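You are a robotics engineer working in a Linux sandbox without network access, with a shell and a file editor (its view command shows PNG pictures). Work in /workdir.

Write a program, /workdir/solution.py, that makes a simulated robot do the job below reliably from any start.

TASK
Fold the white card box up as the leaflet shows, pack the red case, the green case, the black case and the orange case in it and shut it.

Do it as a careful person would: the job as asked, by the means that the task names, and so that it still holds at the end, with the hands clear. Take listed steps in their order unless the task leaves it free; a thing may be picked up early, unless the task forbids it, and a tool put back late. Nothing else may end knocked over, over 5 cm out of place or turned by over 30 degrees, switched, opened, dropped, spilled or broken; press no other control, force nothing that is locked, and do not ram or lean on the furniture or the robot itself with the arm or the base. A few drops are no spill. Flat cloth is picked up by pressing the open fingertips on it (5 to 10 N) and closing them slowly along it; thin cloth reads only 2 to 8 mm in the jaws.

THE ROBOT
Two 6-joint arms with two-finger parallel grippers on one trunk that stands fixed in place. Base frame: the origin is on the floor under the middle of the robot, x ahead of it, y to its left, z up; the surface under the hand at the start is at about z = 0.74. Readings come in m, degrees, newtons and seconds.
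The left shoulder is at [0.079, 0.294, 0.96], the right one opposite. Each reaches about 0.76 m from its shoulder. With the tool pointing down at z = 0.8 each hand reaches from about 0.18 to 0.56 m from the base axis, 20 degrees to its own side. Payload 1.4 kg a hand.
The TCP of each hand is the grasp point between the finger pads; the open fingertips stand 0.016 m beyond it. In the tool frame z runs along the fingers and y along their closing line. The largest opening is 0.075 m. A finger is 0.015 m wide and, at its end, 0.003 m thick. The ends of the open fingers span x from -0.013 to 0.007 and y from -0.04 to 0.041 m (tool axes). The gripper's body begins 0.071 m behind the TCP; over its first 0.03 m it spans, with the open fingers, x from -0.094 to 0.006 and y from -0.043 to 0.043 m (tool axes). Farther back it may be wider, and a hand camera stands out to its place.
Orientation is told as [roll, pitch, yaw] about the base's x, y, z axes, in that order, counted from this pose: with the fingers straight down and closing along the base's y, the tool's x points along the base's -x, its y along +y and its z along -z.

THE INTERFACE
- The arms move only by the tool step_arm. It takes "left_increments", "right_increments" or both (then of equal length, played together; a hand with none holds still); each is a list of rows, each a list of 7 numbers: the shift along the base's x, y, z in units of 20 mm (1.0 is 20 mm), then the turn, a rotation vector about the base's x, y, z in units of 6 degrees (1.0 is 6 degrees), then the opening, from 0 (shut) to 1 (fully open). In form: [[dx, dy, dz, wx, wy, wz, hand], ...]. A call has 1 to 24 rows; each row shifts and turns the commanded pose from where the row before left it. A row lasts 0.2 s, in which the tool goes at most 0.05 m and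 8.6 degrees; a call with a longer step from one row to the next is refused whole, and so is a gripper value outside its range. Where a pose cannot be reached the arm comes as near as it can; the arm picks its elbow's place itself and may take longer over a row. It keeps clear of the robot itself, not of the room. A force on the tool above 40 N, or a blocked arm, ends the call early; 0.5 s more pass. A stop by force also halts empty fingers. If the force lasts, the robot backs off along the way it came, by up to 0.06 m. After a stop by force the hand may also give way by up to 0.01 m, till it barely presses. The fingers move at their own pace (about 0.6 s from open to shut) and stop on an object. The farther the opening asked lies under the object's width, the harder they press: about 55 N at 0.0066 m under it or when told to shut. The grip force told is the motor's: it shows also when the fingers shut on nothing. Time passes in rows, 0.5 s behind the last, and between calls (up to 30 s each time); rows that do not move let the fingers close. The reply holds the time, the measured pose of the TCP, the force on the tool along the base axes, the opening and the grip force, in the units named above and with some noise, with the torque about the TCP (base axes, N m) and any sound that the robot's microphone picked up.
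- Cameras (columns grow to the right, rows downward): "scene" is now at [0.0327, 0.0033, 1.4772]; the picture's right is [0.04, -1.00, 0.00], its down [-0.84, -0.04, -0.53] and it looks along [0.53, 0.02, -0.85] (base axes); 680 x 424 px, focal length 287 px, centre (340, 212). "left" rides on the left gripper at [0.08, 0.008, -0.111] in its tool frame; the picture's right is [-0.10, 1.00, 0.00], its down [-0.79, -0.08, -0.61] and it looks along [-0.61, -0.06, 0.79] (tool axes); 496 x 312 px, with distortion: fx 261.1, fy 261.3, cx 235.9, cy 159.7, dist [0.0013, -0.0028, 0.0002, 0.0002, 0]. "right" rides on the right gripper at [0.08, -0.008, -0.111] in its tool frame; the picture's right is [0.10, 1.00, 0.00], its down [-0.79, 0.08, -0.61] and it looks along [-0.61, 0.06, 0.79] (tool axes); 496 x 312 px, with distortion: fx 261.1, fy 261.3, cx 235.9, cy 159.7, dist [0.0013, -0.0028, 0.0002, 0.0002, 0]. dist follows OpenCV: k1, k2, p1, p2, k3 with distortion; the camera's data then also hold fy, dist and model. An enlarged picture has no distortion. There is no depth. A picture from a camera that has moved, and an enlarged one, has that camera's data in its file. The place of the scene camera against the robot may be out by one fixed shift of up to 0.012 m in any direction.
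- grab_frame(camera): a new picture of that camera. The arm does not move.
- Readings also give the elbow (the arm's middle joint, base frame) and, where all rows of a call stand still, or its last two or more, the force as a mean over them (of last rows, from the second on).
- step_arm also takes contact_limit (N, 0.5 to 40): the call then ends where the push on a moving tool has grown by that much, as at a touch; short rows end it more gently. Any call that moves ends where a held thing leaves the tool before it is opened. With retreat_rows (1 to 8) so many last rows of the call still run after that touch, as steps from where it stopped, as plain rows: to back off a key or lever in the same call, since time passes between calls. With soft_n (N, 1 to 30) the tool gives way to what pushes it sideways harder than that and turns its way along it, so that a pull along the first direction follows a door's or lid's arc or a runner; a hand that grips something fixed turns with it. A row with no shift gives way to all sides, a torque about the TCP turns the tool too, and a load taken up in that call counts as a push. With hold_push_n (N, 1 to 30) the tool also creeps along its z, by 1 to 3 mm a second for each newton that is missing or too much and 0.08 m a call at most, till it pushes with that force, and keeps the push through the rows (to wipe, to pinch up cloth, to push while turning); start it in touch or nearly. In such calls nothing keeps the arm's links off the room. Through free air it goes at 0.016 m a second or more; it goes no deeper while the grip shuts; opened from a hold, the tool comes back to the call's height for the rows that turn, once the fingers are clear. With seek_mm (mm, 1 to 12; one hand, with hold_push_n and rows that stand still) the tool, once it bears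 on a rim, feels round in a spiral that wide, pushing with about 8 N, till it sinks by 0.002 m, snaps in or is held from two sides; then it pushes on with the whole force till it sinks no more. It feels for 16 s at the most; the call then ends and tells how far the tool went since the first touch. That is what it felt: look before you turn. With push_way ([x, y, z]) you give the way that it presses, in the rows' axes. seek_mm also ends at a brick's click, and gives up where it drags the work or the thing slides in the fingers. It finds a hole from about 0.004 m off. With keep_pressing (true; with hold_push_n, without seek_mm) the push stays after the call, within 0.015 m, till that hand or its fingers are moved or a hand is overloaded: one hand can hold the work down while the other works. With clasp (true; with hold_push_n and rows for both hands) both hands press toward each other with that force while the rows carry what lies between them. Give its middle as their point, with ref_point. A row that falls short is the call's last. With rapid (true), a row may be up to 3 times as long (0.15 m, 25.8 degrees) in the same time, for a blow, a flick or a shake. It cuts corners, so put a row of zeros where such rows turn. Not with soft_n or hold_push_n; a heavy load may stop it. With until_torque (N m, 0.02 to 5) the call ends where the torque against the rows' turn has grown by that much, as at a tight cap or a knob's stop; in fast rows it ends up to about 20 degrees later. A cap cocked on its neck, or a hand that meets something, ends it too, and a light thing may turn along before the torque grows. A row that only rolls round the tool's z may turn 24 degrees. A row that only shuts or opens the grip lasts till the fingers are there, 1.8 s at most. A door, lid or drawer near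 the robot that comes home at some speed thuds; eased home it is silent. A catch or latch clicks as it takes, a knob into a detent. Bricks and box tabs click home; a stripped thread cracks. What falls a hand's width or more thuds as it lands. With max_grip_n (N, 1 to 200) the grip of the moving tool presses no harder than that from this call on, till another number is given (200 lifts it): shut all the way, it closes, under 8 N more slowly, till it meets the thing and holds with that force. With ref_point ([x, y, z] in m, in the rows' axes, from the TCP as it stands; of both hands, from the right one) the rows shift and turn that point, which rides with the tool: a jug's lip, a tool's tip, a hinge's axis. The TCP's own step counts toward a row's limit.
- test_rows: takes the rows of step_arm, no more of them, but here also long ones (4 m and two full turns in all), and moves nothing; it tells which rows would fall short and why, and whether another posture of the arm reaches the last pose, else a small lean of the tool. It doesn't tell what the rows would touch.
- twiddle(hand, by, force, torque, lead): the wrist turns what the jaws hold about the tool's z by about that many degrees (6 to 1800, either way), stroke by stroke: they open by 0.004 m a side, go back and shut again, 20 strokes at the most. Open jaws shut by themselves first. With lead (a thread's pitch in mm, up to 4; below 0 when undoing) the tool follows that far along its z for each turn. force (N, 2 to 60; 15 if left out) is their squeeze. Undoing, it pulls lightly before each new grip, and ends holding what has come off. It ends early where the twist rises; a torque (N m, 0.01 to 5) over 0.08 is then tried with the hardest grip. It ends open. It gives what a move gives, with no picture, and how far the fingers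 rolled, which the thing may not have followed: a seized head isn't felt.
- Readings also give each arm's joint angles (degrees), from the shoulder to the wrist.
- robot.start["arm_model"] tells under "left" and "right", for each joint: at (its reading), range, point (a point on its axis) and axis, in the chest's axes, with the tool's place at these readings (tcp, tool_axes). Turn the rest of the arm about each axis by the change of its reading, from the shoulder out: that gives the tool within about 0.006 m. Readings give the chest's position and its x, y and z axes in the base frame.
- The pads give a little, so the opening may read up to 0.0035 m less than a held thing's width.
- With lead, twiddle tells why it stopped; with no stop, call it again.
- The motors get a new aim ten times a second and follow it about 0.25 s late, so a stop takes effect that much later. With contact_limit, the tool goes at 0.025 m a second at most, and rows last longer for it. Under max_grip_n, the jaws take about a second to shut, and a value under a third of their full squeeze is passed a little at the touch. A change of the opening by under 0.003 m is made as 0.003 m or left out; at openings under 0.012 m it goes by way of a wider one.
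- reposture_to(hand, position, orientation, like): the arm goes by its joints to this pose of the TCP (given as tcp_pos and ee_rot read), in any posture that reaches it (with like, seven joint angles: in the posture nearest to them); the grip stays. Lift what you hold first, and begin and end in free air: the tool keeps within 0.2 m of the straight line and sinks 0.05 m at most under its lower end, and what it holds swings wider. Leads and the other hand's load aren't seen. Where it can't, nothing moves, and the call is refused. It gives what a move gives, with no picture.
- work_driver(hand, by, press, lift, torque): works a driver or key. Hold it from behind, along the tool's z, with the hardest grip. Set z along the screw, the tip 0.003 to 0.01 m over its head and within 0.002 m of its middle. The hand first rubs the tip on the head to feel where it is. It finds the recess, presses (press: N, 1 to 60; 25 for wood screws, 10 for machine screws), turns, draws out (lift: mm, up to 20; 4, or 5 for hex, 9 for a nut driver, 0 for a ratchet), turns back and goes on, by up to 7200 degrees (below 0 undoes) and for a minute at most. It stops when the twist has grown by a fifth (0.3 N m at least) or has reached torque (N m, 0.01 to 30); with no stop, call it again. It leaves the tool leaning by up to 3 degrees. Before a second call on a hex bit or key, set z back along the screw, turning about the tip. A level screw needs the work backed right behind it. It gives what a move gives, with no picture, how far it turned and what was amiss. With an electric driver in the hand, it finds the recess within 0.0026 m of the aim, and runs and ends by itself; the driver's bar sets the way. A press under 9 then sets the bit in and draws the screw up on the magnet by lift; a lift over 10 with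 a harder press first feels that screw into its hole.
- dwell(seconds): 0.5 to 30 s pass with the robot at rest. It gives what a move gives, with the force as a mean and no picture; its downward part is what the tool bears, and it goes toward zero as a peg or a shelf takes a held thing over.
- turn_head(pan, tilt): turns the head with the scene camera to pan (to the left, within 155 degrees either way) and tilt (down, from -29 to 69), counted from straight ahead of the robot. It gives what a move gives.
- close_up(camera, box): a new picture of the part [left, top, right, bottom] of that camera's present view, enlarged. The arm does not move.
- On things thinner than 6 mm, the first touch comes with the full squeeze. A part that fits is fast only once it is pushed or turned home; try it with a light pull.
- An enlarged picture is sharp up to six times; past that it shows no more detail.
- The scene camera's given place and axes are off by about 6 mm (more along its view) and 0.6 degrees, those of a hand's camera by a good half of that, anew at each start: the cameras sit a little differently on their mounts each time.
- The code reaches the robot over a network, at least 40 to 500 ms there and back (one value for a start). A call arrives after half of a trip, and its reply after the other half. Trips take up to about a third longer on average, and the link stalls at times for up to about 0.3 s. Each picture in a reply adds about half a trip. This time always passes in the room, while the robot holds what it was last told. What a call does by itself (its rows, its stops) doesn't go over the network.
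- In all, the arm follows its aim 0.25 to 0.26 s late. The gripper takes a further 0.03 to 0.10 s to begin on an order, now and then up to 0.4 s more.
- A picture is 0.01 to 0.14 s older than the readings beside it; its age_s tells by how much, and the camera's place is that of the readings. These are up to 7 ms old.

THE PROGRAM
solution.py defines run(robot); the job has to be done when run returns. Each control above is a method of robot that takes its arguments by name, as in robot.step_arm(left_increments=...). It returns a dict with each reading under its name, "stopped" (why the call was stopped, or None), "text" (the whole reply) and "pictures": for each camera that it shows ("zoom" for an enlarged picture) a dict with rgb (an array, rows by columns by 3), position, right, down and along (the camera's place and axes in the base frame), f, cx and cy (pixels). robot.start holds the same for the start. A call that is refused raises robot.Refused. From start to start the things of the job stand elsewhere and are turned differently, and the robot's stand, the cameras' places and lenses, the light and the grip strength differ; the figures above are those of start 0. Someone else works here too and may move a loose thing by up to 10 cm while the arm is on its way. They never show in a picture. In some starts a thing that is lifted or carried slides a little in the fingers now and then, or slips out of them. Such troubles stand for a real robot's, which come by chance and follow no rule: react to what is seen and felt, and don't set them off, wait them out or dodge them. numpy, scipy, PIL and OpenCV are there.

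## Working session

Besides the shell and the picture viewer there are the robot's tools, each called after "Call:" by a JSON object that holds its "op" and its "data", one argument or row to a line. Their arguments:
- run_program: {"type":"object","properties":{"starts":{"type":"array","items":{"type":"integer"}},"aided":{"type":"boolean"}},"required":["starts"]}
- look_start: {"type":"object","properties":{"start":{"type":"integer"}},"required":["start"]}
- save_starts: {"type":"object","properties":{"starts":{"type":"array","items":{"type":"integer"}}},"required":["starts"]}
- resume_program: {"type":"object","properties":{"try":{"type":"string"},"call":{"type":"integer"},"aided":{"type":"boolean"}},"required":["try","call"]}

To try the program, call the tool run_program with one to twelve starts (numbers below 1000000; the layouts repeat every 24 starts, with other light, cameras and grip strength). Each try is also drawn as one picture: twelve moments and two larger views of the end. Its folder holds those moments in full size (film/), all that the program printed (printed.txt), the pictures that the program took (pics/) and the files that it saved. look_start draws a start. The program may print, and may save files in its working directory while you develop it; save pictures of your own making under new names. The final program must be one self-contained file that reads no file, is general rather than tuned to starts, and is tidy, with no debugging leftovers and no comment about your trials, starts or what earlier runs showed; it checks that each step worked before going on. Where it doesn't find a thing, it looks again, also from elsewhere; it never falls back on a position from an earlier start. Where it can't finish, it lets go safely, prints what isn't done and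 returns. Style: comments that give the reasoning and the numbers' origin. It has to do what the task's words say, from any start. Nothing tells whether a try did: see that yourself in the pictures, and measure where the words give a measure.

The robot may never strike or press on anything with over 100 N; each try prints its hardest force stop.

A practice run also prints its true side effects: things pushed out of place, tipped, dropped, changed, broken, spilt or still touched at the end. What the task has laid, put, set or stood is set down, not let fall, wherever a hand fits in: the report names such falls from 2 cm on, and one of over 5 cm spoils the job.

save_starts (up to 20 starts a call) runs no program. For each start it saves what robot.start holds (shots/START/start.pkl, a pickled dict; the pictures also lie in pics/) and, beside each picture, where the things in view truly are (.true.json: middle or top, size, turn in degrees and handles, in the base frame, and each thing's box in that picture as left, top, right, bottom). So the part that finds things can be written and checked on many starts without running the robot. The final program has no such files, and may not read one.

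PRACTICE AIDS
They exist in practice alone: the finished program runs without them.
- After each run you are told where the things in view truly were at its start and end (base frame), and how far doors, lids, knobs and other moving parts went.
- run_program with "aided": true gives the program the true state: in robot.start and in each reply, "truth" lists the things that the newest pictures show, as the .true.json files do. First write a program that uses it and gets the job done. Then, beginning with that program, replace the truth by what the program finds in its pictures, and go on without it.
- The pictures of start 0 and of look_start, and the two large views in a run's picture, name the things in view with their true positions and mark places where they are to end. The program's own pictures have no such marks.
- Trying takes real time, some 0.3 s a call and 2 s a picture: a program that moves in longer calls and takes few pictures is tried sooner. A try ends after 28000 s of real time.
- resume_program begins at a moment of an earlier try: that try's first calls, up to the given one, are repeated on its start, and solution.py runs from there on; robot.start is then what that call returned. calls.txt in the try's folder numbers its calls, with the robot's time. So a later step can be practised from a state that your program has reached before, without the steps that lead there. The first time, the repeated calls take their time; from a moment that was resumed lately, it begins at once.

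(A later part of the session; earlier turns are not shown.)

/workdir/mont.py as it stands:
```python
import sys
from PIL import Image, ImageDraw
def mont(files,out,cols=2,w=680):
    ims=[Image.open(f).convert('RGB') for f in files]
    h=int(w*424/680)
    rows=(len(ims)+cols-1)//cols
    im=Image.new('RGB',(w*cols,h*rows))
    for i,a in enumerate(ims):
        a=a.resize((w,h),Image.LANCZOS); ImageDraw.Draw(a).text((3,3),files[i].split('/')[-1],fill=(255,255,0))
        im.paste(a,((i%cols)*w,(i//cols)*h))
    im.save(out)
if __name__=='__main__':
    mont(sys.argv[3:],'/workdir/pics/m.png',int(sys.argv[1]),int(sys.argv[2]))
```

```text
truly, at the start (base frame, m): white card box middle [0.478, 0.107, 0.741], turned -90.0 degrees; red case middle [0.612, 0.307, 0.749], turned -174.0 degrees; white card box inside top [0.48, 0.107, 0.743], turned -90.0 degrees; green case middle [0.484, 0.32, 0.749], turned 71.0 degrees; black case middle [0.453, -0.168, 0.749], turned -104.0 degrees; orange case middle [0.638, -0.156, 0.749], turned -28.0 degrees; pressure plate middle [0.425, -0.45, 0.744], turned -90.0 degrees; stout brass core middle [0.44, -0.34, 0.751], turned -90.0 degrees; slim brass core middle [0.44, -0.28, 0.751], turned -90.0 degrees; thumb nut middle [0.44, -0.565, 0.747], turned -90.0 degrees; thumb nut middle [0.44, -0.63, 0.747], turned -90.0 degrees; yellow mould half middle [0.53, -0.31, 0.748], turned -90.0 degrees; mould clamp middle [0.56, -0.45, 0.776], turned -90.0 degrees; pink mould half middle [0.53, -0.595, 0.748], turned -90.0 degrees; white card box left front ear middle [0.393, 0.215, 0.741], turned to -0.0 degrees (shut 90.0, open 0.0); brass sprue bush middle [0.62, -0.31, 0.762], turned -90.0 degrees
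truly, at the end (base frame, m): white card box middle [0.421, 0.016, 0.741], turned -1.0 degrees; red case middle [0.451, -0.006, 0.752], turned 81.0 degrees; white card box inside top [0.421, 0.018, 0.743], turned -1.0 degrees; green case middle [0.392, 0.048, 0.752], turned 89.0 degrees; orange case middle [0.453, 0.044, 0.752], turned 76.0 degrees; pressure plate middle [0.425, -0.45, 0.744], turned -90.0 degrees; stout brass core middle [0.44, -0.34, 0.751], turned -90.0 degrees; slim brass core middle [0.44, -0.28, 0.751], turned -90.0 degrees; thumb nut middle [0.44, -0.565, 0.747], turned -90.0 degrees; yellow mould half middle [0.53, -0.31, 0.748], turned -90.0 degrees; thumb nut middle [0.44, -0.63, 0.747], turned -90.0 degrees; mould clamp middle [0.56, -0.45, 0.776], turned -90.0 degrees; white card box left back ear middle [0.361, 0.076, 0.763], turned to 89.3 degrees (shut 90.0, open 0.0); pink mould half middle [0.53, -0.595, 0.748], turned -90.0 degrees; white card box back wall middle [0.423, 0.078, 0.763], turned to 87.3 degrees (shut 90.0, open 0.0); brass sprue bush middle [0.62, -0.31, 0.762], turned -90.0 degrees
truly, parts that move: white card box left front ear turns from 90 (shut) to 0 (open) degrees: -0 at the start, -0.7 to 140.8 on the way, 89.5 at the end; white card box left side turns from 90 (shut) to 0 (open) degrees: 0 at the start, 0 to 134.5 on the way, 89.7 at the end; white card box inner wall turns from 90 (shut) to 0 (open) degrees: 0 at the start, 0 to 108.7 on the way, 85.3 at the end; white card box front wall turns from 90 (shut) to 0 (open) degrees: -0 at the start, -0 to 90.6 on the way, 89.3 at the end; white card box wall top turns from 90 (shut) to 0 (open) degrees: -0 at the start, -0 to 97.7 on the way, 93.9 at the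 end; white card box back wall turns from 90 (shut) to 0 (open) degrees: -0 at the start, -0.4 to 90.6 on the way, 87.3 at the end; white card box left back ear turns from 90 (shut) to 0 (open) degrees: 0 at the start, -0.7 to 172 on the way, 89.3 at the end; white card box right side turns from 90 (shut) to 0 (open) degrees: 0 at the start, 0 to 134.5 on the way, 89.7 at the end
The box is folded, packed and shut.

start 1043: the program ran to its end; ended at 1284 s after 755 calls; force stops 0; side effects: none; picture: runs/158_start1043/film.png
truly, at the start (base frame, m): white card box middle [0.408, -0.022, 0.741], turned -94.0 degrees; red case middle [0.374, 0.252, 0.749], turned 41.0 degrees; white card box inside top [0.41, -0.022, 0.743], turned -94.0 degrees; green case middle [0.328, 0.166, 0.749], turned -9.0 degrees; black case middle [0.371, -0.205, 0.749], turned 134.0 degrees; orange case middle [0.516, -0.233, 0.749], turned -113.0 degrees; white card box left front ear middle [0.332, 0.093, 0.741], turned to -0.0 degrees (shut 90.0, open 0.0); white card box left side middle [0.417, 0.086, 0.741], turned to 0.0 degrees (shut 90.0, open 0.0); white card box wall top middle [0.3, -0.013, 0.741], turned to -0.0 degrees (shut 90.0, open 0.0); white card box inner wall middle [0.276, -0.011, 0.741], turned to 0.0 degrees (shut 90.0, open 0.0); white card box front wall middle [0.325, -0.015, 0.741], turned to -0.0 degrees (shut 90.0, open 0.0); pressure plate middle [0.325, -0.5, 0.744], turned -90.0 degrees; white card box left back ear middle [0.499, 0.079, 0.741], turned to 0.0 degrees (shut 90.0, open 0.0); stout brass core middle [0.34, -0.39, 0.751], turned -90.0 degrees; white card box back wall middle [0.491, -0.028, 0.741], turned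 to -0.0 degrees (shut 90.0, open 0.0); slim brass core middle [0.34, -0.33, 0.751], turned -90.0 degrees
truly, at the end (base frame, m): white card box middle [0.381, 0.012, 0.741], turned -2.0 degrees; red case middle [0.35, 0.044, 0.752], turned -3.0 degrees; white card box inside top [0.381, 0.013, 0.743], turned -2.0 degrees; green case middle [0.409, 0.04, 0.752], turned -4.0 degrees; stout brass core middle [0.34, -0.39, 0.751], turned -90.0 degrees; slim brass core middle [0.34, -0.33, 0.751], turned -90.0 degrees; pressure plate middle [0.325, -0.5, 0.744], turned -90.0 degrees; yellow mould half middle [0.43, -0.36, 0.748], turned -90.0 degrees; mould clamp middle [0.46, -0.5, 0.776], turned -90.0 degrees; thumb nut middle [0.34, -0.615, 0.747], turned -90.0 degrees; brass sprue bush middle [0.52, -0.36, 0.762], turned -90.0 degrees; bush block middle [0.52, -0.36, 0.75], turned -90.0 degrees; thumb nut middle [0.34, -0.68, 0.747], turned -90.0 degrees; pink mould half middle [0.43, -0.645, 0.748], turned -90.0 degrees; white card box left back ear middle [0.321, 0.073, 0.763], turned to 89.4 degrees (shut 90.0, open 0.0); white card box back wall middle [0.383, 0.074, 0.763], turned to 87.3 degrees (shut 90.0, open 0.0)
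truly, parts that move: white card box left front ear turns from 90 (shut) to 0 (open) degrees: -0 at the start, -0.1 to 142.5 on the way, 89.5 at the end; white card box left side turns from 90 (shut) to 0 (open) degrees: 0 at the start, 0 to 133.5 on the way, 89.7 at the end; white card box wall top turns from 90 (shut) to 0 (open) degrees: -0 at the start, -0 to 97.8 on the way, 93.7 at the end; white card box inner wall turns from 90 (shut) to 0 (open) degrees: 0 at the start, 0 to 108.9 on the way, 85.4 at the end; white card box front wall turns from 90 (shut) to 0 (open) degrees: -0 at the start, -0 to 90.7 on the way, 89.3 at the end; white card box left back ear turns from 90 (shut) to 0 (open) degrees: 0 at the start, -0.1 to 172 on the way, 89.4 at the end; white card box back wall turns from 90 (shut) to 0 (open) degrees: -0 at the start, -0.2 to 90.6 on the way, 87.3 at the end; white card box right front ear turns from 90 (shut) to 0 (open) degrees: -0 at the start, -0.6 to 145.6 on the way, 89.5 at the end
Trying again: the finger slipped off the left wing
The box is folded, packed and shut.

start 1044: the program ran to its end; ended at 1213 s after 857 calls; force stops 0; side effects: none; picture: runs/158_start1044/film.png
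truly, at the start (base frame, m): white card box middle [0.396, 0.11, 0.741], turned -106.0 degrees; red case middle [0.34, 0.422, 0.749], turned 156.0 degrees; white card box inside top [0.398, 0.11, 0.743], turned -106.0 degrees; green case middle [0.551, 0.263, 0.749], turned -169.0 degrees; black case middle [0.567, -0.113, 0.749], turned 18.0 degrees; orange case middle [0.271, -0.05, 0.749], turned -61.0 degrees; white card box right front ear middle [0.284, 0.03, 0.741], turned to -0.0 degrees (shut 90.0, open 0.0); white card box right side middle [0.366, 0.007, 0.741], turned to 0.0 degrees (shut 90.0, open 0.0); white card box left front ear middle [0.344, 0.238, 0.741], turned to -0.0 degrees (shut 90.0, open 0.0); white card box right back ear middle [0.445, -0.016, 0.741], turned to 0.0 degrees (shut 90.0, open 0.0); white card box front wall middle [0.316, 0.134, 0.741], turned to -0.0 degrees (shut 90.0, open 0.0); white card box wall top middle [0.292, 0.141, 0.741], turned to -0.0 degrees (shut 90.0, open 0.0); white card box inner wall middle [0.269, 0.147, 0.741], turned to 0.0 degrees (shut 90.0, open 0.0); slim brass core middle [0.34, -0.23, 0.751], turned -90.0 degrees; white card box left side middle [0.426, 0.214, 0.741], turned to 0.0 degrees (shut 90.0, open 0.0); white card box back wall middle [0.476, 0.087, 0.741], turned to -0.0 degrees (shut 90.0, open 0.0)
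truly, at the end (base frame, m): white card box middle [0.396, 0.021, 0.741], turned -1.0 degrees; red case middle [0.366, 0.051, 0.752], turned 89.0 degrees; white card box inside top [0.396, 0.022, 0.743], turned -1.0 degrees; green case middle [0.427, 0.048, 0.752], turned 179.0 degrees; black case middle [0.366, 0.003, 0.752], turned 178.0 degrees; orange case middle [0.425, 0.0, 0.752], turned -91.0 degrees; pressure plate middle [0.325, -0.4, 0.744], turned -90.0 degrees; stout brass core middle [0.34, -0.29, 0.751], turned -90.0 degrees; thumb nut middle [0.34, -0.515, 0.747], turned -90.0 degrees; slim brass core middle [0.34, -0.23, 0.751], turned -90.0 degrees; mould clamp middle [0.46, -0.4, 0.776], turned -90.0 degrees; thumb nut middle [0.34, -0.58, 0.747], turned -90.0 degrees; yellow mould half middle [0.43, -0.26, 0.748], turned -90.0 degrees; pink mould half middle [0.43, -0.545, 0.748], turned -90.0 degrees; brass sprue bush middle [0.52, -0.26, 0.762], turned -90.0 degrees; bush block middle [0.52, -0.26, 0.75], turned -90.0 degrees
truly, parts that move: white card box right front ear turns from 90 (shut) to 0 (open) degrees: -0 at the start, -0.2 to 141.6 on the way, 89.5 at the end; white card box right side turns from 90 (shut) to 0 (open) degrees: 0 at the start, 0 to 134.2 on the way, 89.6 at the end; white card box left front ear turns from 90 (shut) to 0 (open) degrees: -0 at the start, -0 to 140 on the way, 89.5 at the end; white card box right back ear turns from 90 (shut) to 0 (open) degrees: 0 at the start, -0.1 to 172 on the way, 89.3 at the end; white card box front wall turns from 90 (shut) to 0 (open) degrees: -0 at the start, -0 to 90.6 on the way, 89.3 at the end; white card box wall top turns from 90 (shut) to 0 (open) degrees: -0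 at the start, -0 to 97.5 on the way, 93.3 at the end; white card box inner wall turns from 90 (shut) to 0 (open) degrees: 0 at the start, 0 to 109.1 on the way, 85.8 at the end; white card box left side turns from 90 (shut) to 0 (open) degrees: 0 at the start, 0 to 127.1 on the way, 89.5 at the end
The box is folded, packed and shut.

start 1045: the program ran to its end; ended at 1196 s after 765 calls; force stops 0; side effects: none; picture: runs/158_start1045/film.png
truly, at the start (base frame, m): white card box middle [0.343, -0.139, 0.741], turned -124.0 degrees; red case middle [0.527, 0.135, 0.749], turned 175.0 degrees; white card box inside top [0.345, -0.14, 0.743], turned -124.0 degrees; green case middle [0.552, -0.001, 0.749], turned 69.0 degrees; black case middle [0.275, -0.356, 0.749], turned 38.0 degrees; orange case middle [0.372, -0.361, 0.749], turned 104.0 degrees; white card box right side middle [0.283, -0.229, 0.741], turned to 0.0 degrees (shut 90.0, open 0.0); white card box right back ear middle [0.351, -0.275, 0.741], turned to 0.0 degrees (shut 90.0, open 0.0); white card box right front ear middle [0.212, -0.181, 0.741], turned to -0.0 degrees (shut 90.0, open 0.0); white card box back wall middle [0.412, -0.186, 0.741], turned to -0.0 degrees (shut 90.0, open 0.0); white card box right lid wing middle [0.424, -0.312, 0.741], turned to 0.0 degrees (shut 90.0, open 0.0); slim brass core middle [0.29, -0.43, 0.751], turned -90.0 degrees; white card box front wall middle [0.274, -0.092, 0.741], turned to -0.0 degrees (shut 90.0, open 0.0); white card box wall top middle [0.254, -0.079, 0.741], turned to -0.0 degrees (shut 90.0, open 0.0); white card box lid middle [0.477, -0.23, 0.741], turned to -0.0 degrees (shut 90.0, open 0.0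); white card box inner wall middle [0.234, -0.065, 0.741], turned to 0.0 degrees (shut 90.0, open 0.0)
truly, at the end (base frame, m): white card box middle [0.36, -0.007, 0.741], turned 0.0 degrees; red case middle [0.39, 0.018, 0.752], turned -180.0 degrees; white card box inside top [0.36, -0.006, 0.743], turned 0.0 degrees; green case middle [0.328, 0.018, 0.752], turned 90.0 degrees; slim brass core middle [0.29, -0.43, 0.751], turned -90.0 degrees; stout brass core middle [0.29, -0.49, 0.751], turned -90.0 degrees; yellow mould half middle [0.38, -0.46, 0.748], turned -90.0 degrees; brass sprue bush middle [0.47, -0.46, 0.762], turned -90.0 degrees; pressure plate middle [0.275, -0.6, 0.744], turned -90.0 degrees; bush block middle [0.47, -0.46, 0.75], turned -90.0 degrees; mould clamp middle [0.41, -0.6, 0.776], turned -90.0 degrees; white card box left back ear middle [0.297, 0.051, 0.763], turned to 89.3 degrees (shut 90.0, open 0.0); white card box back wall middle [0.359, 0.055, 0.763], turned to 87.3 degrees (shut 90.0, open 0.0); white card box wall top middle [0.36, -0.066, 0.784], turned to 93.0 degrees (shut 90.0, open 0.0); white card box front wall middle [0.36, -0.069, 0.763], turned to 89.3 degrees (shut 90.0, open 0.0); white card box right back ear middle [0.422, 0.052, 0.763], turned to 89.3 degrees (shut 90.0, open 0.0)
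truly, parts that move: white card box right side turns from 90 (shut) to 0 (open) degrees: 0 at the start, 0 to 133.1 on the way, 89.7 at the end; white card box right back ear turns from 90 (shut) to 0 (open) degrees: 0 at the start, 0 to 172 on the way, 89.3 at the end; white card box right front ear turns from 90 (shut) to 0 (open) degrees: -0 at the start, -0 to 143.6 on the way, 89.5 at the end; white card box back wall turns from 90 (shut) to 0 (open) degrees: -0 at the start, -0.7 to 90.6 on the way, 87.3 at the end; white card box right lid wing turns from 90 (shut) to 0 (open) degrees: 0 at the start, 0 to 172 on the way, 92.8 at the end; white card box front wall turns from 90 (shut) to 0 (open) degrees: -0 at the start, -0 to 91.6 on the way, 89.3 at the end; white card box wall top turns from 90 (shut) to 0 (open) degrees: -0 at the start, -0 to 96.1 on the way, 93 at the end; white card box lid turns from 90 (shut) to 0 (open) degrees: -0 at the start, -0 to 96 on the way, 96 at the end
The box is folded, packed and shut.

start 1046: the program ran to its end; ended at 1239 s after 767 calls; force stops 0; side effects: none; picture: runs/158_start1046/film.png
truly, at the start (base frame, m): white card box middle [0.404, 0.157, 0.741], turned 114.0 degrees; red case middle [0.339, 0.374, 0.749], turned 70.0 degrees; white card box inside top [0.403, 0.156, 0.743], turned 114.0 degrees; green case middle [0.487, 0.369, 0.749], turned 7.0 degrees; black case middle [0.381, -0.07, 0.749], turned -28.0 degrees; orange case middle [0.301, -0.119, 0.749], turned -68.0 degrees; white card box left lid wing middle [0.295, 0.0, 0.741], turned to 0.0 degrees (shut 90.0, open 0.0); white card box right back ear middle [0.285, 0.221, 0.741], turned to 0.0 degrees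 (shut 90.0, open 0.0); white card box lid middle [0.257, 0.09, 0.741], turned to -0.0 degrees (shut 90.0, open 0.0); white card box lid flap middle [0.19, 0.06, 0.741], turned to 0.0 degrees (shut 90.0, open 0.0); white card box right side middle [0.36, 0.255, 0.741], turned to 0.0 degrees (shut 90.0, open 0.0); white card box left back ear middle [0.374, 0.024, 0.741], turned to 0.0 degrees (shut 90.0, open 0.0); white card box back wall middle [0.329, 0.122, 0.741], turned to -0.0 degrees (shut 90.0, open 0.0); white card box right lid wing middle [0.215, 0.178, 0.741], turned to 0.0 degrees (shut 90.0, open 0.0); white card box right front ear middle [0.438, 0.29, 0.741], turned to -0.0 degrees (shut 90.0, open 0.0); white card box left side middle [0.449, 0.058, 0.741], turned to 0.0 degrees (shut 90.0, open 0.0)
truly, at the end (base frame, m): white card box middle [0.358, 0.024, 0.741], turned -2.0 degrees; red case middle [0.329, 0.053, 0.752], turned -3.0 degrees; white card box inside top [0.358, 0.025, 0.743], turned -2.0 degrees; green case middle [0.389, 0.055, 0.752], turned -1.0 degrees; stout brass core middle [0.29, -0.34, 0.751], turned -90.0 degrees; pressure plate middle [0.275, -0.45, 0.744], turned -90.0 degrees; slim brass core middle [0.29, -0.28, 0.751], turned -90.0 degrees; yellow mould half middle [0.38, -0.31, 0.748], turned -90.0 degrees; mould clamp middle [0.41, -0.45, 0.776], turned -90.0 degrees; thumb nut middle [0.29, -0.565, 0.747], turned -90.0 degrees; brass sprue bush middle [0.47, -0.31, 0.762], turned -90.0 degrees; bush block middle [0.47, -0.31, 0.75], turned -90.0 degrees; pink mould half middle [0.38, -0.595, 0.748], turned -90.0 degrees; thumb nut middle [0.29, -0.63, 0.747], turned -90.0 degrees; white card box left back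 ear middle [0.297, 0.084, 0.763], turned to 89.4 degrees (shut 90.0, open 0.0); white card box back wall middle [0.36, 0.086, 0.763], turned to 87.3 degrees (shut 90.0, open 0.0)
truly, parts that move: white card box left lid wing turns from 90 (shut) to 0 (open) degrees: 0 at the start, 0 to 172 on the way, 92 at the end; white card box right back ear turns from 90 (shut) to 0 (open) degrees: 0 at the start, -0.3 to 172 on the way, 89.4 at the end; white card box lid turns from 90 (shut) to 0 (open) degrees: -0 at the start, -0.1 to 96 on the way, 96 at the end; white card box lid flap turns from 90 (shut) to 0 (open) degrees: 0 at the start, 0 to 104.1 on the way, 83.4 at the end; white card box right side turns from 90 (shut) to 0 (open) degrees: 0 at the start, 0 to 134.2 on the way, 89.6 at the end; white card box left back ear turns from 90 (shut) to 0 (open) degrees: 0 at the start, 0 to 172 on the way, 89.4 at the end; white card box back wall turns from 90 (shut) to 0 (open) degrees: -0 at the start, -0.6 to 90.6 on the way, 87.3 at the end; white card box right lid wing turns from 90 (shut) to 0 (open) degrees: 0 at the start, 0 to 172 on the way, 91.3 at the end
Trying again: the finger slipped off the left wing
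Trying again: the finger slipped off the left wing
The box is folded, packed and shut.

start 1047: the program ran to its end; ended at 1424 s after 794 calls; force stops 0; side effects: none; picture: runs/158_start1047/film.png
truly, at the start (base frame, m): white card box middle [0.45, 0.127, 0.741], turned -101.0 degrees; red case middle [0.357, 0.331, 0.749], turned -26.0 degrees; white card box inside top [0.452, 0.127, 0.743], turned -101.0 degrees; green case middle [0.627, 0.314, 0.749], turned 124.0 degrees; black case middle [0.319, -0.034, 0.749], turned 34.0 degrees; orange case middle [0.668, -0.112, 0.749], turned -118.0 degrees; white card box left front ear middle [0.387, 0.249, 0.741], turned to -0.0 degrees (shut 90.0, open 0.0); white card box inner wall middle [0.32, 0.152, 0.741], turned to 0.0 degrees (shut 90.0, open 0.0); white card box wall top middle [0.344, 0.147, 0.741], turned to -0.0 degrees (shut 90.0, open 0.0); white card box front wall middle [0.368, 0.143, 0.741], turned to -0.0 degrees (shut 90.0, open 0.0); white card box right front ear middle [0.346, 0.037, 0.741], turned to -0.0 degrees (shut 90.0, open 0.0); white card box left side middle [0.47, 0.233, 0.741], turned to 0.0 degrees (shut 90.0, open 0.0); white card box right side middle [0.43, 0.021, 0.741], turned to 0.0 degrees (shut 90.0, open 0.0); slim brass core middle [0.39, -0.23, 0.751], turned -90.0 degrees; white card box left back ear middle [0.551, 0.217, 0.741], turned to 0.0 degrees (shut 90.0, open 0.0); white card box back wall middle [0.532, 0.111, 0.741], turned to -0.0 degrees (shut 90.0, open 0.0)
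truly, at the end (base frame, m): white card box middle [0.443, 0.021, 0.741], turned -1.0 degrees; red case middle [0.414, 0.051, 0.752], turned -91.0 degrees; white card box inside top [0.443, 0.023, 0.743], turned -1.0 degrees; green case middle [0.473, -0.001, 0.752], turned 89.0 degrees; black case middle [0.413, 0.002, 0.752], turned -1.0 degrees; orange case middle [0.474, 0.052, 0.752], turned -1.0 degrees; pressure plate middle [0.375, -0.4, 0.744], turned -90.0 degrees; stout brass core middle [0.39, -0.29, 0.751], turned -90.0 degrees; thumb nut middle [0.39, -0.515, 0.747], turned -90.0 degrees; slim brass core middle [0.39, -0.23, 0.751], turned -90.0 degrees; thumb nut middle [0.39, -0.58, 0.747], turned -90.0 degrees; mould clamp middle [0.51, -0.4, 0.776], turned -90.0 degrees; yellow mould half middle [0.48, -0.26, 0.748], turned -90.0 degrees; pink mould half middle [0.48, -0.545, 0.748], turned -90.0 degrees; brass sprue bush middle [0.57, -0.26, 0.762], turned -90.0 degrees; bush block middle [0.57, -0.26, 0.75], turned -90.0 degrees
truly, parts that move: white card box left front ear turns from 90 (shut) to 0 (open) degrees: -0 at the start, -0.6 to 138.1 on the way, 89.5 at the end; white card box inner wall turns from 90 (shut) to 0 (open) degrees: 0 at the start, 0 to 109 on the way, 85.3 at the end; white card box wall top turns from 90 (shut) to 0 (open) degrees: -0 at the start, -0 to 97.7 on the way, 93.7 at the end; white card box front wall turns from 90 (shut) to 0 (open) degrees: -0 at the start, -0 to 90.6 on the way, 89.3 at the end; white card box right front ear turns from 90 (shut) to 0 (open) degrees: -0 at the start, -0.3 to 138.9 on the way, 89.5 at the end; white card box left side turns from 90 (shut) to 0 (open) degrees: 0 at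 the start, 0 to 134.5 on the way, 89.6 at the end; white card box right side turns from 90 (shut) to 0 (open) degrees: 0 at the start, 0 to 133.7 on the way, 89.6 at the end; white card box left back ear turns from 90 (shut) to 0 (open) degrees: 0 at the start, -0.6 to 172 on the way, 89.3 at the end
Trying again: a move was cut short: stopped in row 10 (left hand): the held thing left the tool; the commanded pose is now the measured one
The box is folded, packed and shut.
```

```bash
cd /workdir && F=""; for s in $(seq 1036 1047); do r=158_start$s; F="$F $(ls runs/$r/pics/*_zoom.png | sort -V | tail -3 | head -1) $(ls runs/$r/pics/*_zoom.png | sort -V | tail -1)"; done; python3 mont.py 6 300 $F; for s in 1037 1038; do grep -niE 'block|limit at' runs/158_start$s/calls.txt | cut -c1-250; head -3 runs/158_start$s/calls.txt | cut -c1-200; done
```

```text
1 1.1 s turn_head
2 1.1 s grab_frame
3 1.4 s test_rows
1 1.1 s turn_head
2 1.2 s grab_frame
3 1.4 s test_rows
```

View /workdir/pics/m.png

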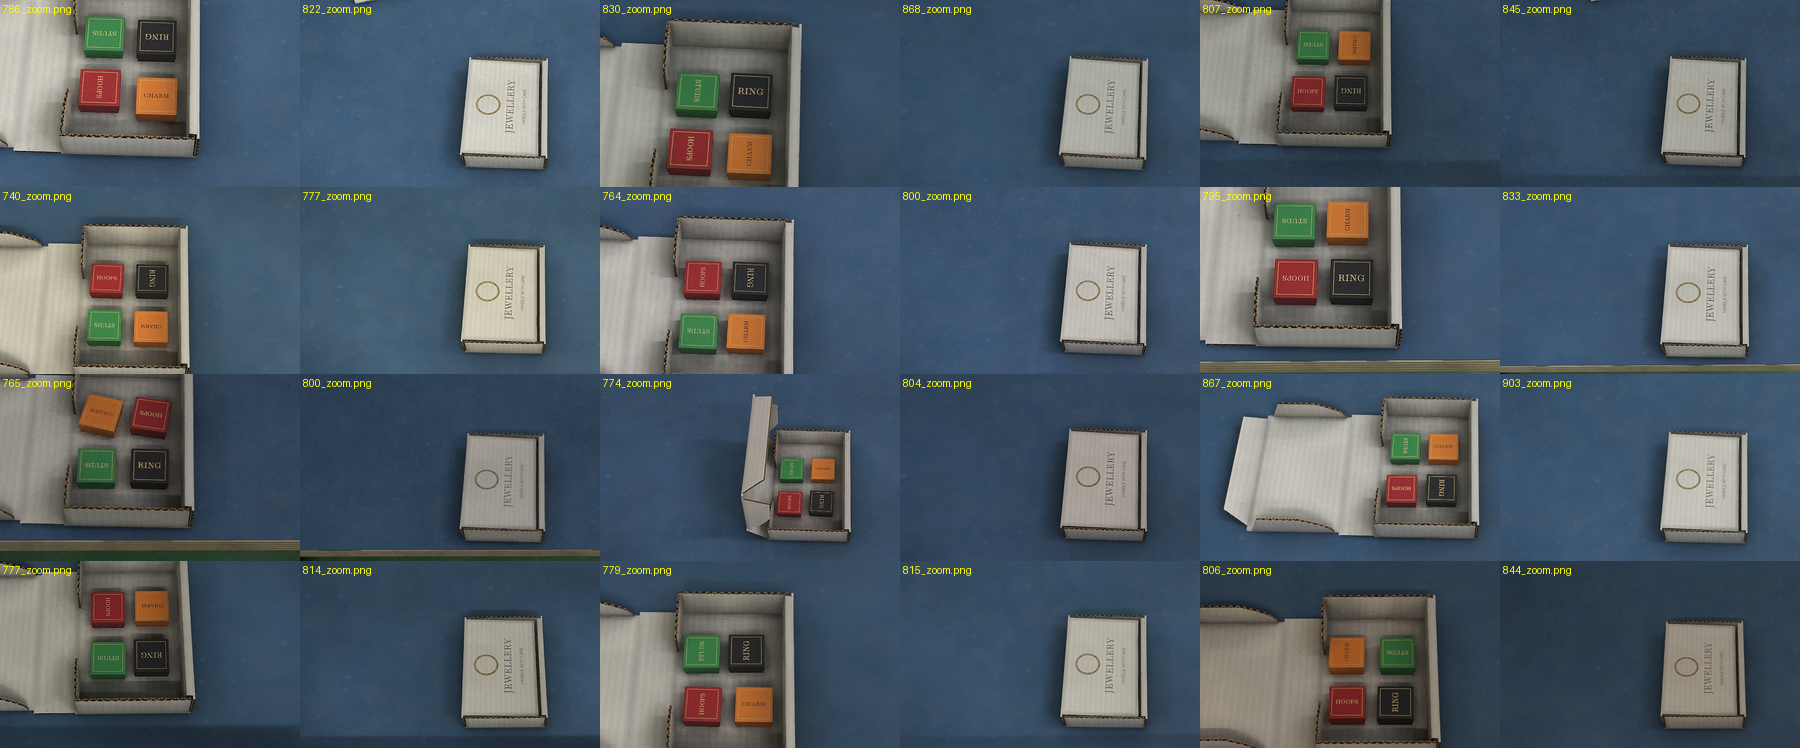

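Call:
{"op": "run_program", "data": {
  "starts": [1048,1049,1050,1051,1052,1053,1054,1055,1056,1057,1058,1059]
}}

```text
start 1048: the program ran to its end; ended at 1135 s after 745 calls; force stops 0; side effects: none; picture: runs/159_start1048/film.png
truly, at the start (base frame, m): white card box middle [0.389, 0.11, 0.741], turned 110.0 degrees; red case middle [0.367, 0.404, 0.749], turned -110.0 degrees; white card box inside top [0.387, 0.11, 0.743], turned 110.0 degrees; green case middle [0.282, 0.306, 0.749], turned 27.0 degrees; black case middle [0.59, -0.021, 0.749], turned -29.0 degrees; orange case middle [0.568, -0.151, 0.749], turned -79.0 degrees; pressure plate middle [0.325, -0.4, 0.744], turned -90.0 degrees; white card box right side middle [0.352, 0.212, 0.741], turned to 0.0 degrees (shut 90.0, open 0.0); white card box right back ear middle [0.274, 0.183, 0.741], turned to 0.0 degrees (shut 90.0, open 0.0); stout brass core middle [0.34, -0.29, 0.751], turned -90.0 degrees; thumb nut middle [0.34, -0.515, 0.747], turned -90.0 degrees; white card box right front ear middle [0.432, 0.241, 0.741], turned to -0.0 degrees (shut 90.0, open 0.0); white card box right lid wing middle [0.201, 0.146, 0.741], turned to 0.0 degrees (shut 90.0, open 0.0); mould clamp middle [0.46, -0.4, 0.776], turned -90.0 degrees; white card box back wall middle [0.311, 0.082, 0.741], turned to -0.0 degrees (shut 90.0, open 0.0); slim brass core middle [0.34, -0.23, 0.751], turned -90.0 degrees
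truly, at the end (base frame, m): white card box middle [0.378, 0.026, 0.741], turned -1.0 degrees; red case middle [0.35, 0.056, 0.752], turned 179.0 degrees; white card box inside top [0.378, 0.028, 0.743], turned -1.0 degrees; green case middle [0.41, 0.054, 0.752], turned -1.0 degrees; black case middle [0.349, 0.009, 0.752], turned 179.0 degrees; pressure plate middle [0.325, -0.4, 0.744], turned -90.0 degrees; stout brass core middle [0.34, -0.29, 0.751], turned -90.0 degrees; thumb nut middle [0.34, -0.515, 0.747], turned -90.0 degrees; slim brass core middle [0.34, -0.23, 0.751], turned -90.0 degrees; mould clamp middle [0.46, -0.4, 0.776], turned -90.0 degrees; thumb nut middle [0.34, -0.58, 0.747], turned -90.0 degrees; yellow mould half middle [0.43, -0.26, 0.748], turned -90.0 degrees; pink mould half middle [0.43, -0.545, 0.748], turned -90.0 degrees; brass sprue bush middle [0.52, -0.26, 0.762], turned -90.0 degrees; bush block middle [0.52, -0.26, 0.75], turned -90.0 degrees; white card box left back ear middle [0.317, 0.086, 0.763], turned to 89.4 degrees (shut 90.0, open 0.0)
truly, parts that move: white card box right side turns from 90 (shut) to 0 (open) degrees: 0 at the start, 0 to 132.3 on the way, 89.7 at the end; white card box right back ear turns from 90 (shut) to 0 (open) degrees: 0 at the start, 0 to 172 on the way, 89.3 at the end; white card box right front ear turns from 90 (shut) to 0 (open) degrees: -0 at the start, -0 to 150.9 on the way, 89.5 at the end; white card box right lid wing turns from 90 (shut) to 0 (open) degrees: 0 at the start, 0 to 172 on the way, 91.5 at the end; white card box back wall turns from 90 (shut) to 0 (open) degrees: -0 at the start, -0.6 to 90.6 on the way, 87.3 at the end; white card box lid turns from 90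 (shut) to 0 (open) degrees: -0 at the start, -0 to 96 on the way, 96 at the end; white card box left back ear turns from 90 (shut) to 0 (open) degrees: 0 at the start, -0.2 to 172 on the way, 89.4 at the end; white card box front wall turns from 90 (shut) to 0 (open) degrees: -0 at the start, -0 to 90.6 on the way, 89.3 at the end
The box is folded, packed and shut.

start 1049: the program ran to its end; ended at 1089 s after 715 calls; force stops 0; side effects: none; picture: runs/159_start1049/film.png
truly, at the start (base frame, m): white card box middle [0.457, 0.076, 0.741], turned -58.0 degrees; red case middle [0.27, 0.185, 0.749], turned -99.0 degrees; white card box inside top [0.458, 0.077, 0.743], turned -58.0 degrees; green case middle [0.485, 0.337, 0.749], turned 163.0 degrees; black case middle [0.487, -0.145, 0.749], turned -7.0 degrees; orange case middle [0.387, -0.192, 0.749], turned 51.0 degrees; white card box left side middle [0.399, 0.167, 0.741], turned to 0.0 degrees (shut 90.0, open 0.0); white card box inner wall middle [0.345, 0.005, 0.741], turned to 0.0 degrees (shut 90.0, open 0.0); white card box wall top middle [0.365, 0.018, 0.741], turned to -0.0 degrees (shut 90.0, open 0.0); white card box right front ear middle [0.442, -0.061, 0.741], turned to -0.0 degrees (shut 90.0, open 0.0); white card box left back ear middle [0.469, 0.211, 0.741], turned to 0.0 degrees (shut 90.0, open 0.0); white card box left front ear middle [0.327, 0.121, 0.741], turned to -0.0 degrees (shut 90.0, open 0.0); white card box front wall middle [0.386, 0.031, 0.741], turned to -0.0 degrees (shut 90.0, open 0.0); slim brass core middle [0.34, -0.28, 0.751], turned -90.0 degrees; white card box left lid wing middle [0.543, 0.246, 0.741], turned to 0.0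 degrees (shut 90.0, open 0.0); white card box right side middle [0.515, -0.015, 0.741], turned to 0.0 degrees (shut 90.0, open 0.0)
truly, at the end (base frame, m): white card box middle [0.384, 0.022, 0.741], turned -3.0 degrees; red case middle [0.357, 0.051, 0.752], turned -93.0 degrees; white card box inside top [0.384, 0.023, 0.743], turned -3.0 degrees; green case middle [0.417, 0.048, 0.752], turned 177.0 degrees; stout brass core middle [0.34, -0.34, 0.751], turned -90.0 degrees; pressure plate middle [0.325, -0.45, 0.744], turned -90.0 degrees; slim brass core middle [0.34, -0.28, 0.751], turned -90.0 degrees; thumb nut middle [0.34, -0.565, 0.747], turned -90.0 degrees; yellow mould half middle [0.43, -0.31, 0.748], turned -90.0 degrees; mould clamp middle [0.46, -0.45, 0.776], turned -90.0 degrees; thumb nut middle [0.34, -0.63, 0.747], turned -90.0 degrees; brass sprue bush middle [0.52, -0.31, 0.762], turned -90.0 degrees; pink mould half middle [0.43, -0.595, 0.748], turned -90.0 degrees; bush block middle [0.52, -0.31, 0.75], turned -90.0 degrees; white card box left back ear middle [0.325, 0.083, 0.763], turned to 89.3 degrees (shut 90.0, open 0.0); white card box back wall middle [0.387, 0.084, 0.763], turned to 87.3 degrees (shut 90.0, open 0.0)
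truly, parts that move: white card box left side turns from 90 (shut) to 0 (open) degrees: 0 at the start, 0 to 134.1 on the way, 89.7 at the end; white card box inner wall turns from 90 (shut) to 0 (open) degrees: 0 at the start, 0 to 110.2 on the way, 86.1 at the end; white card box wall top turns from 90 (shut) to 0 (open) degrees: -0 at the start, -0 to 97.8 on the way, 93.1 at the end; white card box right front ear turns from 90 (shut) to 0 (open) degrees: -0 at the start, -0.6 to 144 on the way, 89.5 at the end; white card box left back ear turns from 90 (shut) to 0 (open) degrees: 0 at the start, 0 to 172 on the way, 89.3 at the end; white card box left front ear turns from 90 (shut) to 0 (open) degrees: -0 at the start, -0 to 141.9 on the way, 89.5 at the end; white card box front wall turns from 90 (shut) to 0 (open) degrees: -0 at the start, -0 to 90.6 on the way, 89.3 at the end; white card box left lid wing turns from 90 (shut) to 0 (open) degrees: 0 at the start, 0 to 172 on the way, 90.8 at the end
The box is folded, packed and shut.

start 1050: the program ran to its end; ended at 1451 s after 764 calls; force stops 0; side effects: none; picture: runs/159_start1050/film.png
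truly, at the start (base frame, m): white card box middle [0.374, -0.08, 0.741], turned -108.0 degrees; red case middle [0.336, 0.202, 0.749], turned -96.0 degrees; white card box inside top [0.376, -0.08, 0.743], turned -108.0 degrees; green case middle [0.36, 0.122, 0.749], turned 2.0 degrees; black case middle [0.23, -0.299, 0.749], turned 26.0 degrees; orange case middle [0.306, -0.266, 0.749], turned 144.0 degrees; white card box left front ear middle [0.325, 0.049, 0.741], turned to -0.0 degrees (shut 90.0, open 0.0); white card box right back ear middle [0.42, -0.208, 0.741], turned to 0.0 degrees (shut 90.0, open 0.0); white card box right side middle [0.342, -0.183, 0.741], turned to 0.0 degrees (shut 90.0, open 0.0); white card box left side middle [0.407, 0.023, 0.741], turned to 0.0 degrees (shut 90.0, open 0.0); white card box right lid wing middle [0.501, -0.223, 0.741], turned to 0.0 degrees (shut 90.0, open 0.0); white card box right front ear middle [0.26, -0.157, 0.741], turned to -0.0 degrees (shut 90.0, open 0.0); white card box front wall middle [0.295, -0.055, 0.741], turned to -0.0 degrees (shut 90.0, open 0.0); white card box wall top middle [0.271, -0.047, 0.741], turned to -0.0 degrees (shut 90.0, open 0.0); white card box inner wall middle [0.248, -0.04, 0.741], turned to 0.0 degrees (shut 90.0, open 0.0); white card box back wall middle [0.454, -0.105, 0.741], turned to -0.0 degrees (shut 90.0, open 0.0)
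truly, at the end (base frame, m): white card box middle [0.361, 0.02, 0.741], turned -12.0 degrees; red case middle [0.337, 0.052, 0.752], turned 168.0 degrees; white card box inside top [0.361, 0.022, 0.743], turned -12.0 degrees; green case middle [0.395, 0.042, 0.752], turned -11.0 degrees; slim brass core middle [0.29, -0.43, 0.751], turned -90.0 degrees; stout brass core middle [0.29, -0.49, 0.751], turned -90.0 degrees; yellow mould half middle [0.38, -0.46, 0.748], turned -90.0 degrees; brass sprue bush middle [0.47, -0.46, 0.762], turned -90.0 degrees; bush block middle [0.47, -0.46, 0.75], turned -90.0 degrees; pressure plate middle [0.275, -0.6, 0.744], turned -90.0 degrees; mould clamp middle [0.41, -0.6, 0.776], turned -90.0 degrees; white card box left back ear middle [0.312, 0.09, 0.763], turned to 89.3 degrees (shut 90.0, open 0.0); white card box back wall middle [0.374, 0.081, 0.763], turned to 87.3 degrees (shut 90.0, open 0.0); white card box left lid wing middle [0.282, 0.042, 0.766], turned to 92.7 degrees (shut 90.0, open 0.0); white card box left side middle [0.276, 0.038, 0.763], turned to 89.8 degrees (shut 90.0, open 0.0); thumb nut middle [0.29, -0.715, 0.747], turned -90.0 degrees
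truly, parts that move: white card box left front ear turns from 90 (shut) to 0 (open) degrees: -0 at the start, -0.1 to 140.8 on the way, 89.5 at the end; white card box right back ear turns from 90 (shut) to 0 (open) degrees: 0 at the start, -0.3 to 172 on the way, 89.3 at the end; white card box right side turns from 90 (shut) to 0 (open) degrees: 0 at the start, 0 to 134.3 on the way, 89.7 at the end; white card box left side turns from 90 (shut) to 0 (open) degrees: 0 at the start, 0 to 134.1 on the way, 89.8 at the end; white card box right lid wing turns from 90 (shut) to 0 (open) degrees: 0 at the start, 0 to 172 on the way, 94 at the end; white card box right front ear turns from 90 (shut) to 0 (open) degrees: -0 at the start, -0.3 to 146.9 on the way, 89.5 at the end; white card box front wall turns from 90 (shut) to 0 (open) degrees: -0 at the start, -0.1 to 90.7 on the way, 89.3 at the end; white card box wall top turns from 90 (shut) to 0 (open) degrees: -0 at the start, -0 to 97.9 on the way, 93.5 at the end
Trying again: the fingers missed the red case
The box is folded, packed and shut.

start 1051: the program ran to its end; ended at 1513 s after 781 calls; force stops 0; side effects: none; picture: runs/159_start1051/film.png
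truly, at the start (base frame, m): white card box middle [0.342, 0.026, 0.741], turned -105.0 degrees; red case middle [0.613, 0.087, 0.749], turned -145.0 degrees; white card box inside top [0.343, 0.025, 0.743], turned -105.0 degrees; green case middle [0.497, 0.241, 0.749], turned -89.0 degrees; black case middle [0.346, -0.249, 0.749], turned -176.0 degrees; orange case middle [0.452, -0.273, 0.749], turned 42.0 degrees; white card box left front ear middle [0.287, 0.152, 0.741], turned to -0.0 degrees (shut 90.0, open 0.0); white card box left side middle [0.369, 0.13, 0.741], turned to 0.0 degrees (shut 90.0, open 0.0); white card box front wall middle [0.261, 0.047, 0.741], turned to -0.0 degrees (shut 90.0, open 0.0); white card box wall top middle [0.237, 0.053, 0.741], turned to -0.0 degrees (shut 90.0, open 0.0); white card box inner wall middle [0.214, 0.06, 0.741], turned to 0.0 degrees (shut 90.0, open 0.0); slim brass core middle [0.29, -0.33, 0.751], turned -90.0 degrees; white card box right back ear middle [0.394, -0.1, 0.741], turned to 0.0 degrees (shut 90.0, open 0.0); white card box right side middle [0.314, -0.079, 0.741], turned to 0.0 degrees (shut 90.0, open 0.0); white card box left back ear middle [0.449, 0.109, 0.741], turned to 0.0 degrees (shut 90.0, open 0.0); yellow mould half middle [0.38, -0.36, 0.748], turned -90.0 degrees
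truly, at the end (base frame, m): white card box middle [0.361, 0.019, 0.741], turned -1.0 degrees; red case middle [0.388, 0.05, 0.752], turned 179.0 degrees; white card box inside top [0.361, 0.021, 0.743], turned -1.0 degrees; green case middle [0.328, 0.049, 0.752], turned -91.0 degrees; stout brass core middle [0.29, -0.39, 0.751], turned -90.0 degrees; slim brass core middle [0.29, -0.33, 0.751], turned -90.0 degrees; pressure plate middle [0.275, -0.5, 0.744], turned -90.0 degrees; yellow mould half middle [0.38, -0.36, 0.748], turned -90.0 degrees; mould clamp middle [0.41, -0.5, 0.776], turned -90.0 degrees; brass sprue bush middle [0.47, -0.36, 0.762], turned -90.0 degrees; bush block middle [0.47, -0.36, 0.75], turned -90.0 degrees; thumb nut middle [0.29, -0.615, 0.747], turned -90.0 degrees; pink mould half middle [0.38, -0.645, 0.748], turned -90.0 degrees; thumb nut middle [0.29, -0.68, 0.747], turned -90.0 degrees; white card box left back ear middle [0.299, 0.078, 0.763], turned to 89.4 degrees (shut 90.0, open 0.0); white card box back wall middle [0.361, 0.081, 0.763], turned to 87.3 degrees (shut 90.0, open 0.0)
truly, parts that move: white card box left front ear turns from 90 (shut) to 0 (open) degrees: -0 at the start, -0 to 139.1 on the way, 89.5 at the end; white card box left side turns from 90 (shut) to 0 (open) degrees: 0 at the start, 0 to 133.4 on the way, 89.7 at the end; white card box front wall turns from 90 (shut) to 0 (open) degrees: -0 at the start, -0 to 94.7 on the way, 89.3 at the end; white card box wall top turns from 90 (shut) to 0 (open) degrees: -0 at the start, -0 to 98 on the way, 93.7 at the end; white card box inner wall turns from 90 (shut) to 0 (open) degrees: 0 at the start, 0 to 108.8 on the way, 85.3 at the end; white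 card box right back ear turns from 90 (shut) to 0 (open) degrees: 0 at the start, 0 to 172 on the way, 89.4 at the end; white card box right side turns from 90 (shut) to 0 (open) degrees: 0 at the start, 0 to 129.3 on the way, 89.7 at the end; white card box left back ear turns from 90 (shut) to 0 (open) degrees: 0 at the start, 0 to 172 on the way, 89.4 at the end
Trying again: the green case has been moved
Trying again: the fingers missed the black case
The box is folded, packed and shut.

start 1052: the program ran to its end; ended at 1379 s after 801 calls; force stops 0; side effects: none; picture: runs/159_start1052/film.png
truly, at the start (base frame, m): white card box middle [0.489, -0.075, 0.741], turned -57.0 degrees; red case middle [0.431, 0.104, 0.749], turned -176.0 degrees; white card box inside top [0.49, -0.074, 0.743], turned -57.0 degrees; green case middle [0.655, 0.164, 0.749], turned -156.0 degrees; black case middle [0.599, -0.304, 0.749], turned -43.0 degrees; orange case middle [0.531, -0.351, 0.749], turned -73.0 degrees; pressure plate middle [0.425, -0.6, 0.744], turned -90.0 degrees; stout brass core middle [0.44, -0.49, 0.751], turned -90.0 degrees; slim brass core middle [0.44, -0.43, 0.751], turned -90.0 degrees; thumb nut middle [0.44, -0.715, 0.747], turned -90.0 degrees; thumb nut middle [0.44, -0.78, 0.747], turned -90.0 degrees; yellow mould half middle [0.53, -0.46, 0.748], turned -90.0 degrees; mould clamp middle [0.56, -0.6, 0.776], turned -90.0 degrees; pink mould half middle [0.53, -0.745, 0.748], turned -90.0 degrees; brass sprue bush middle [0.62, -0.46, 0.762], turned -90.0 degrees; bush block middle [0.62, -0.46, 0.75], turned -90.0 degrees
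truly, at the end (base frame, m): white card box middle [0.421, 0.016, 0.741], turned -1.0 degrees; red case middle [0.391, 0.041, 0.752], turned 179.0 degrees; white card box inside top [0.421, 0.018, 0.743], turned -1.0 degrees; green case middle [0.449, 0.039, 0.752], turned 175.0 degrees; black case middle [0.39, -0.007, 0.752], turned -2.0 degrees; slim brass core middle [0.44, -0.43, 0.751], turned -90.0 degrees; stout brass core middle [0.44, -0.49, 0.751], turned -90.0 degrees; pressure plate middle [0.425, -0.6, 0.744], turned -90.0 degrees; yellow mould half middle [0.53, -0.46, 0.748], turned -90.0 degrees; white card box left back ear middle [0.36, 0.076, 0.763], turned to 89.4 degrees (shut 90.0, open 0.0); white card box back wall middle [0.423, 0.079, 0.763], turned to 87.3 degrees (shut 90.0, open 0.0); white card box left lid wing middle [0.34, 0.023, 0.765], turned to 91.1 degrees (shut 90.0, open 0.0); brass sprue bush middle [0.62, -0.46, 0.762], turned -90.0 degrees; white card box left side middle [0.335, 0.018, 0.763], turned to 89.8 degrees (shut 90.0, open 0.0); mould clamp middle [0.56, -0.6, 0.776], turned -90.0 degrees; bush block middle [0.62, -0.46, 0.75], turned -90.0 degrees
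truly, parts that move: white card box inner wall turns from 90 (shut) to 0 (open) degrees: 0 at the start, 0 to 108.8 on the way, 85.6 at the end; white card box right front ear turns from 90 (shut) to 0 (open) degrees: -0 at the start, -0 to 142.8 on the way, 89.5 at the end; white card box wall top turns from 90 (shut) to 0 (open) degrees: -0 at the start, -0 to 97.8 on the way, 93.6 at the end; white card box front wall turns from 90 (shut) to 0 (open) degrees: -0 at the start, -0 to 90.6 on the way, 89.3 at the end; white card box left back ear turns from 90 (shut) to 0 (open) degrees: 0 at the start, -0.3 to 172 on the way, 89.4 at the end; white card box left side turns from 90 (shut) to 0 (open) degrees: 0 at the start, 0 to 134.3 on the way, 89.8 at the end; white card box left lid wing turns from 90 (shut) to 0 (open) degrees: 0 at the start, 0 to 172 on the way, 91.1 at the end; white card box left front ear turns from 90 (shut) to 0 (open) degrees: -0 at the start, -0.3 to 136.5 on the way, 89.5 at the end
The box is folded, packed and shut.

start 1053: the program ran to its end; ended at 1175 s after 761 calls; force stops 0; side effects: none; picture: runs/159_start1053/film.png
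truly, at the start (base frame, m): white card box middle [0.415, -0.115, 0.741], turned -85.0 degrees; red case middle [0.277, 0.073, 0.749], turned -95.0 degrees; white card box inside top [0.417, -0.115, 0.743], turned -85.0 degrees; green case middle [0.509, 0.113, 0.749], turned -14.0 degrees; black case middle [0.323, -0.315, 0.749], turned 107.0 degrees; orange case middle [0.471, -0.316, 0.749], turned -154.0 degrees; white card box left front ear middle [0.32, -0.015, 0.741], turned to -0.0 degrees (shut 90.0, open 0.0); white card box left side middle [0.405, -0.007, 0.741], turned to 0.0 degrees (shut 90.0, open 0.0); white card box right front ear middle [0.34, -0.23, 0.741], turned to -0.0 degrees (shut 90.0, open 0.0); white card box inner wall middle [0.283, -0.127, 0.741], turned to 0.0 degrees (shut 90.0, open 0.0); white card box wall top middle [0.307, -0.125, 0.741], turned to -0.0 degrees (shut 90.0, open 0.0); white card box front wall middle [0.332, -0.122, 0.741], turned to -0.0 degrees (shut 90.0, open 0.0); white card box right side middle [0.425, -0.223, 0.741], turned to 0.0 degrees (shut 90.0, open 0.0); white card box right back ear middle [0.507, -0.215, 0.741], turned to 0.0 degrees (shut 90.0, open 0.0); white card box left back ear middle [0.488, 0.0, 0.741], turned to 0.0 degrees (shut 90.0, open 0.0); slim brass core middle [0.34, -0.43, 0.751], turned -90.0 degrees
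truly, at the end (base frame, m): white card box middle [0.384, 0.013, 0.741], turned -3.0 degrees; red case middle [0.355, 0.044, 0.752], turned -178.0 degrees; white card box inside top [0.384, 0.015, 0.743], turned -3.0 degrees; green case middle [0.414, 0.039, 0.752], turned -3.0 degrees; slim brass core middle [0.34, -0.43, 0.751], turned -90.0 degrees; stout brass core middle [0.34, -0.49, 0.751], turned -90.0 degrees; yellow mould half middle [0.43, -0.46, 0.748], turned -90.0 degrees; pressure plate middle [0.325, -0.6, 0.744], turned -90.0 degrees; brass sprue bush middle [0.52, -0.46, 0.762], turned -90.0 degrees; bush block middle [0.52, -0.46, 0.75], turned -90.0 degrees; mould clamp middle [0.46, -0.6, 0.776], turned -90.0 degrees; white card box left back ear middle [0.325, 0.075, 0.763], turned to 89.3 degrees (shut 90.0, open 0.0); white card box back wall middle [0.388, 0.076, 0.763], turned to 87.3 degrees (shut 90.0, open 0.0); thumb nut middle [0.34, -0.715, 0.747], turned -90.0 degrees; white card box left lid wing middle [0.303, 0.023, 0.766], turned to 91.2 degrees (shut 90.0, open 0.0); white card box right back ear middle [0.449, 0.069, 0.763], turned to 89.3 degrees (shut 90.0, open 0.0)
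truly, parts that move: white card box left front ear turns from 90 (shut) to 0 (open) degrees: -0 at the start, -0.5 to 142.6 on the way, 89.5 at the end; white card box left side turns from 90 (shut) to 0 (open) degrees: 0 at the start, 0 to 131.9 on the way, 89.7 at the end; white card box right front ear turns from 90 (shut) to 0 (open) degrees: -0 at the start, -0.1 to 140.7 on the way, 89.5 at the end; white card box inner wall turns from 90 (shut) to 0 (open) degrees: 0 at the start, 0 to 108.8 on the way, 85.2 at the end; white card box wall top turns from 90 (shut) to 0 (open) degrees: -0 at the start, -0 to 97.8 on the way, 93.9 at the end; white card box front wall turns from 90 (shut) to 0 (open) degrees: -0 at the start, -0 to 90.8 on the way, 89.3 at the end; white card box right side turns from 90 (shut) to 0 (open) degrees: 0 at the start, 0 to 133.7 on the way, 89.7 at the end; white card box right back ear turns from 90 (shut) to 0 (open) degrees: 0 at the start, -0.1 to 172 on the way, 89.3 at the end
Trying again: the finger slipped off the left wing
The box is folded, packed and shut.

start 1054: the program ran to its end; ended at 1631 s after 907 calls; force stops 1, the hardest at 40 N; side effects: none; picture: runs/159_start1054/film.png
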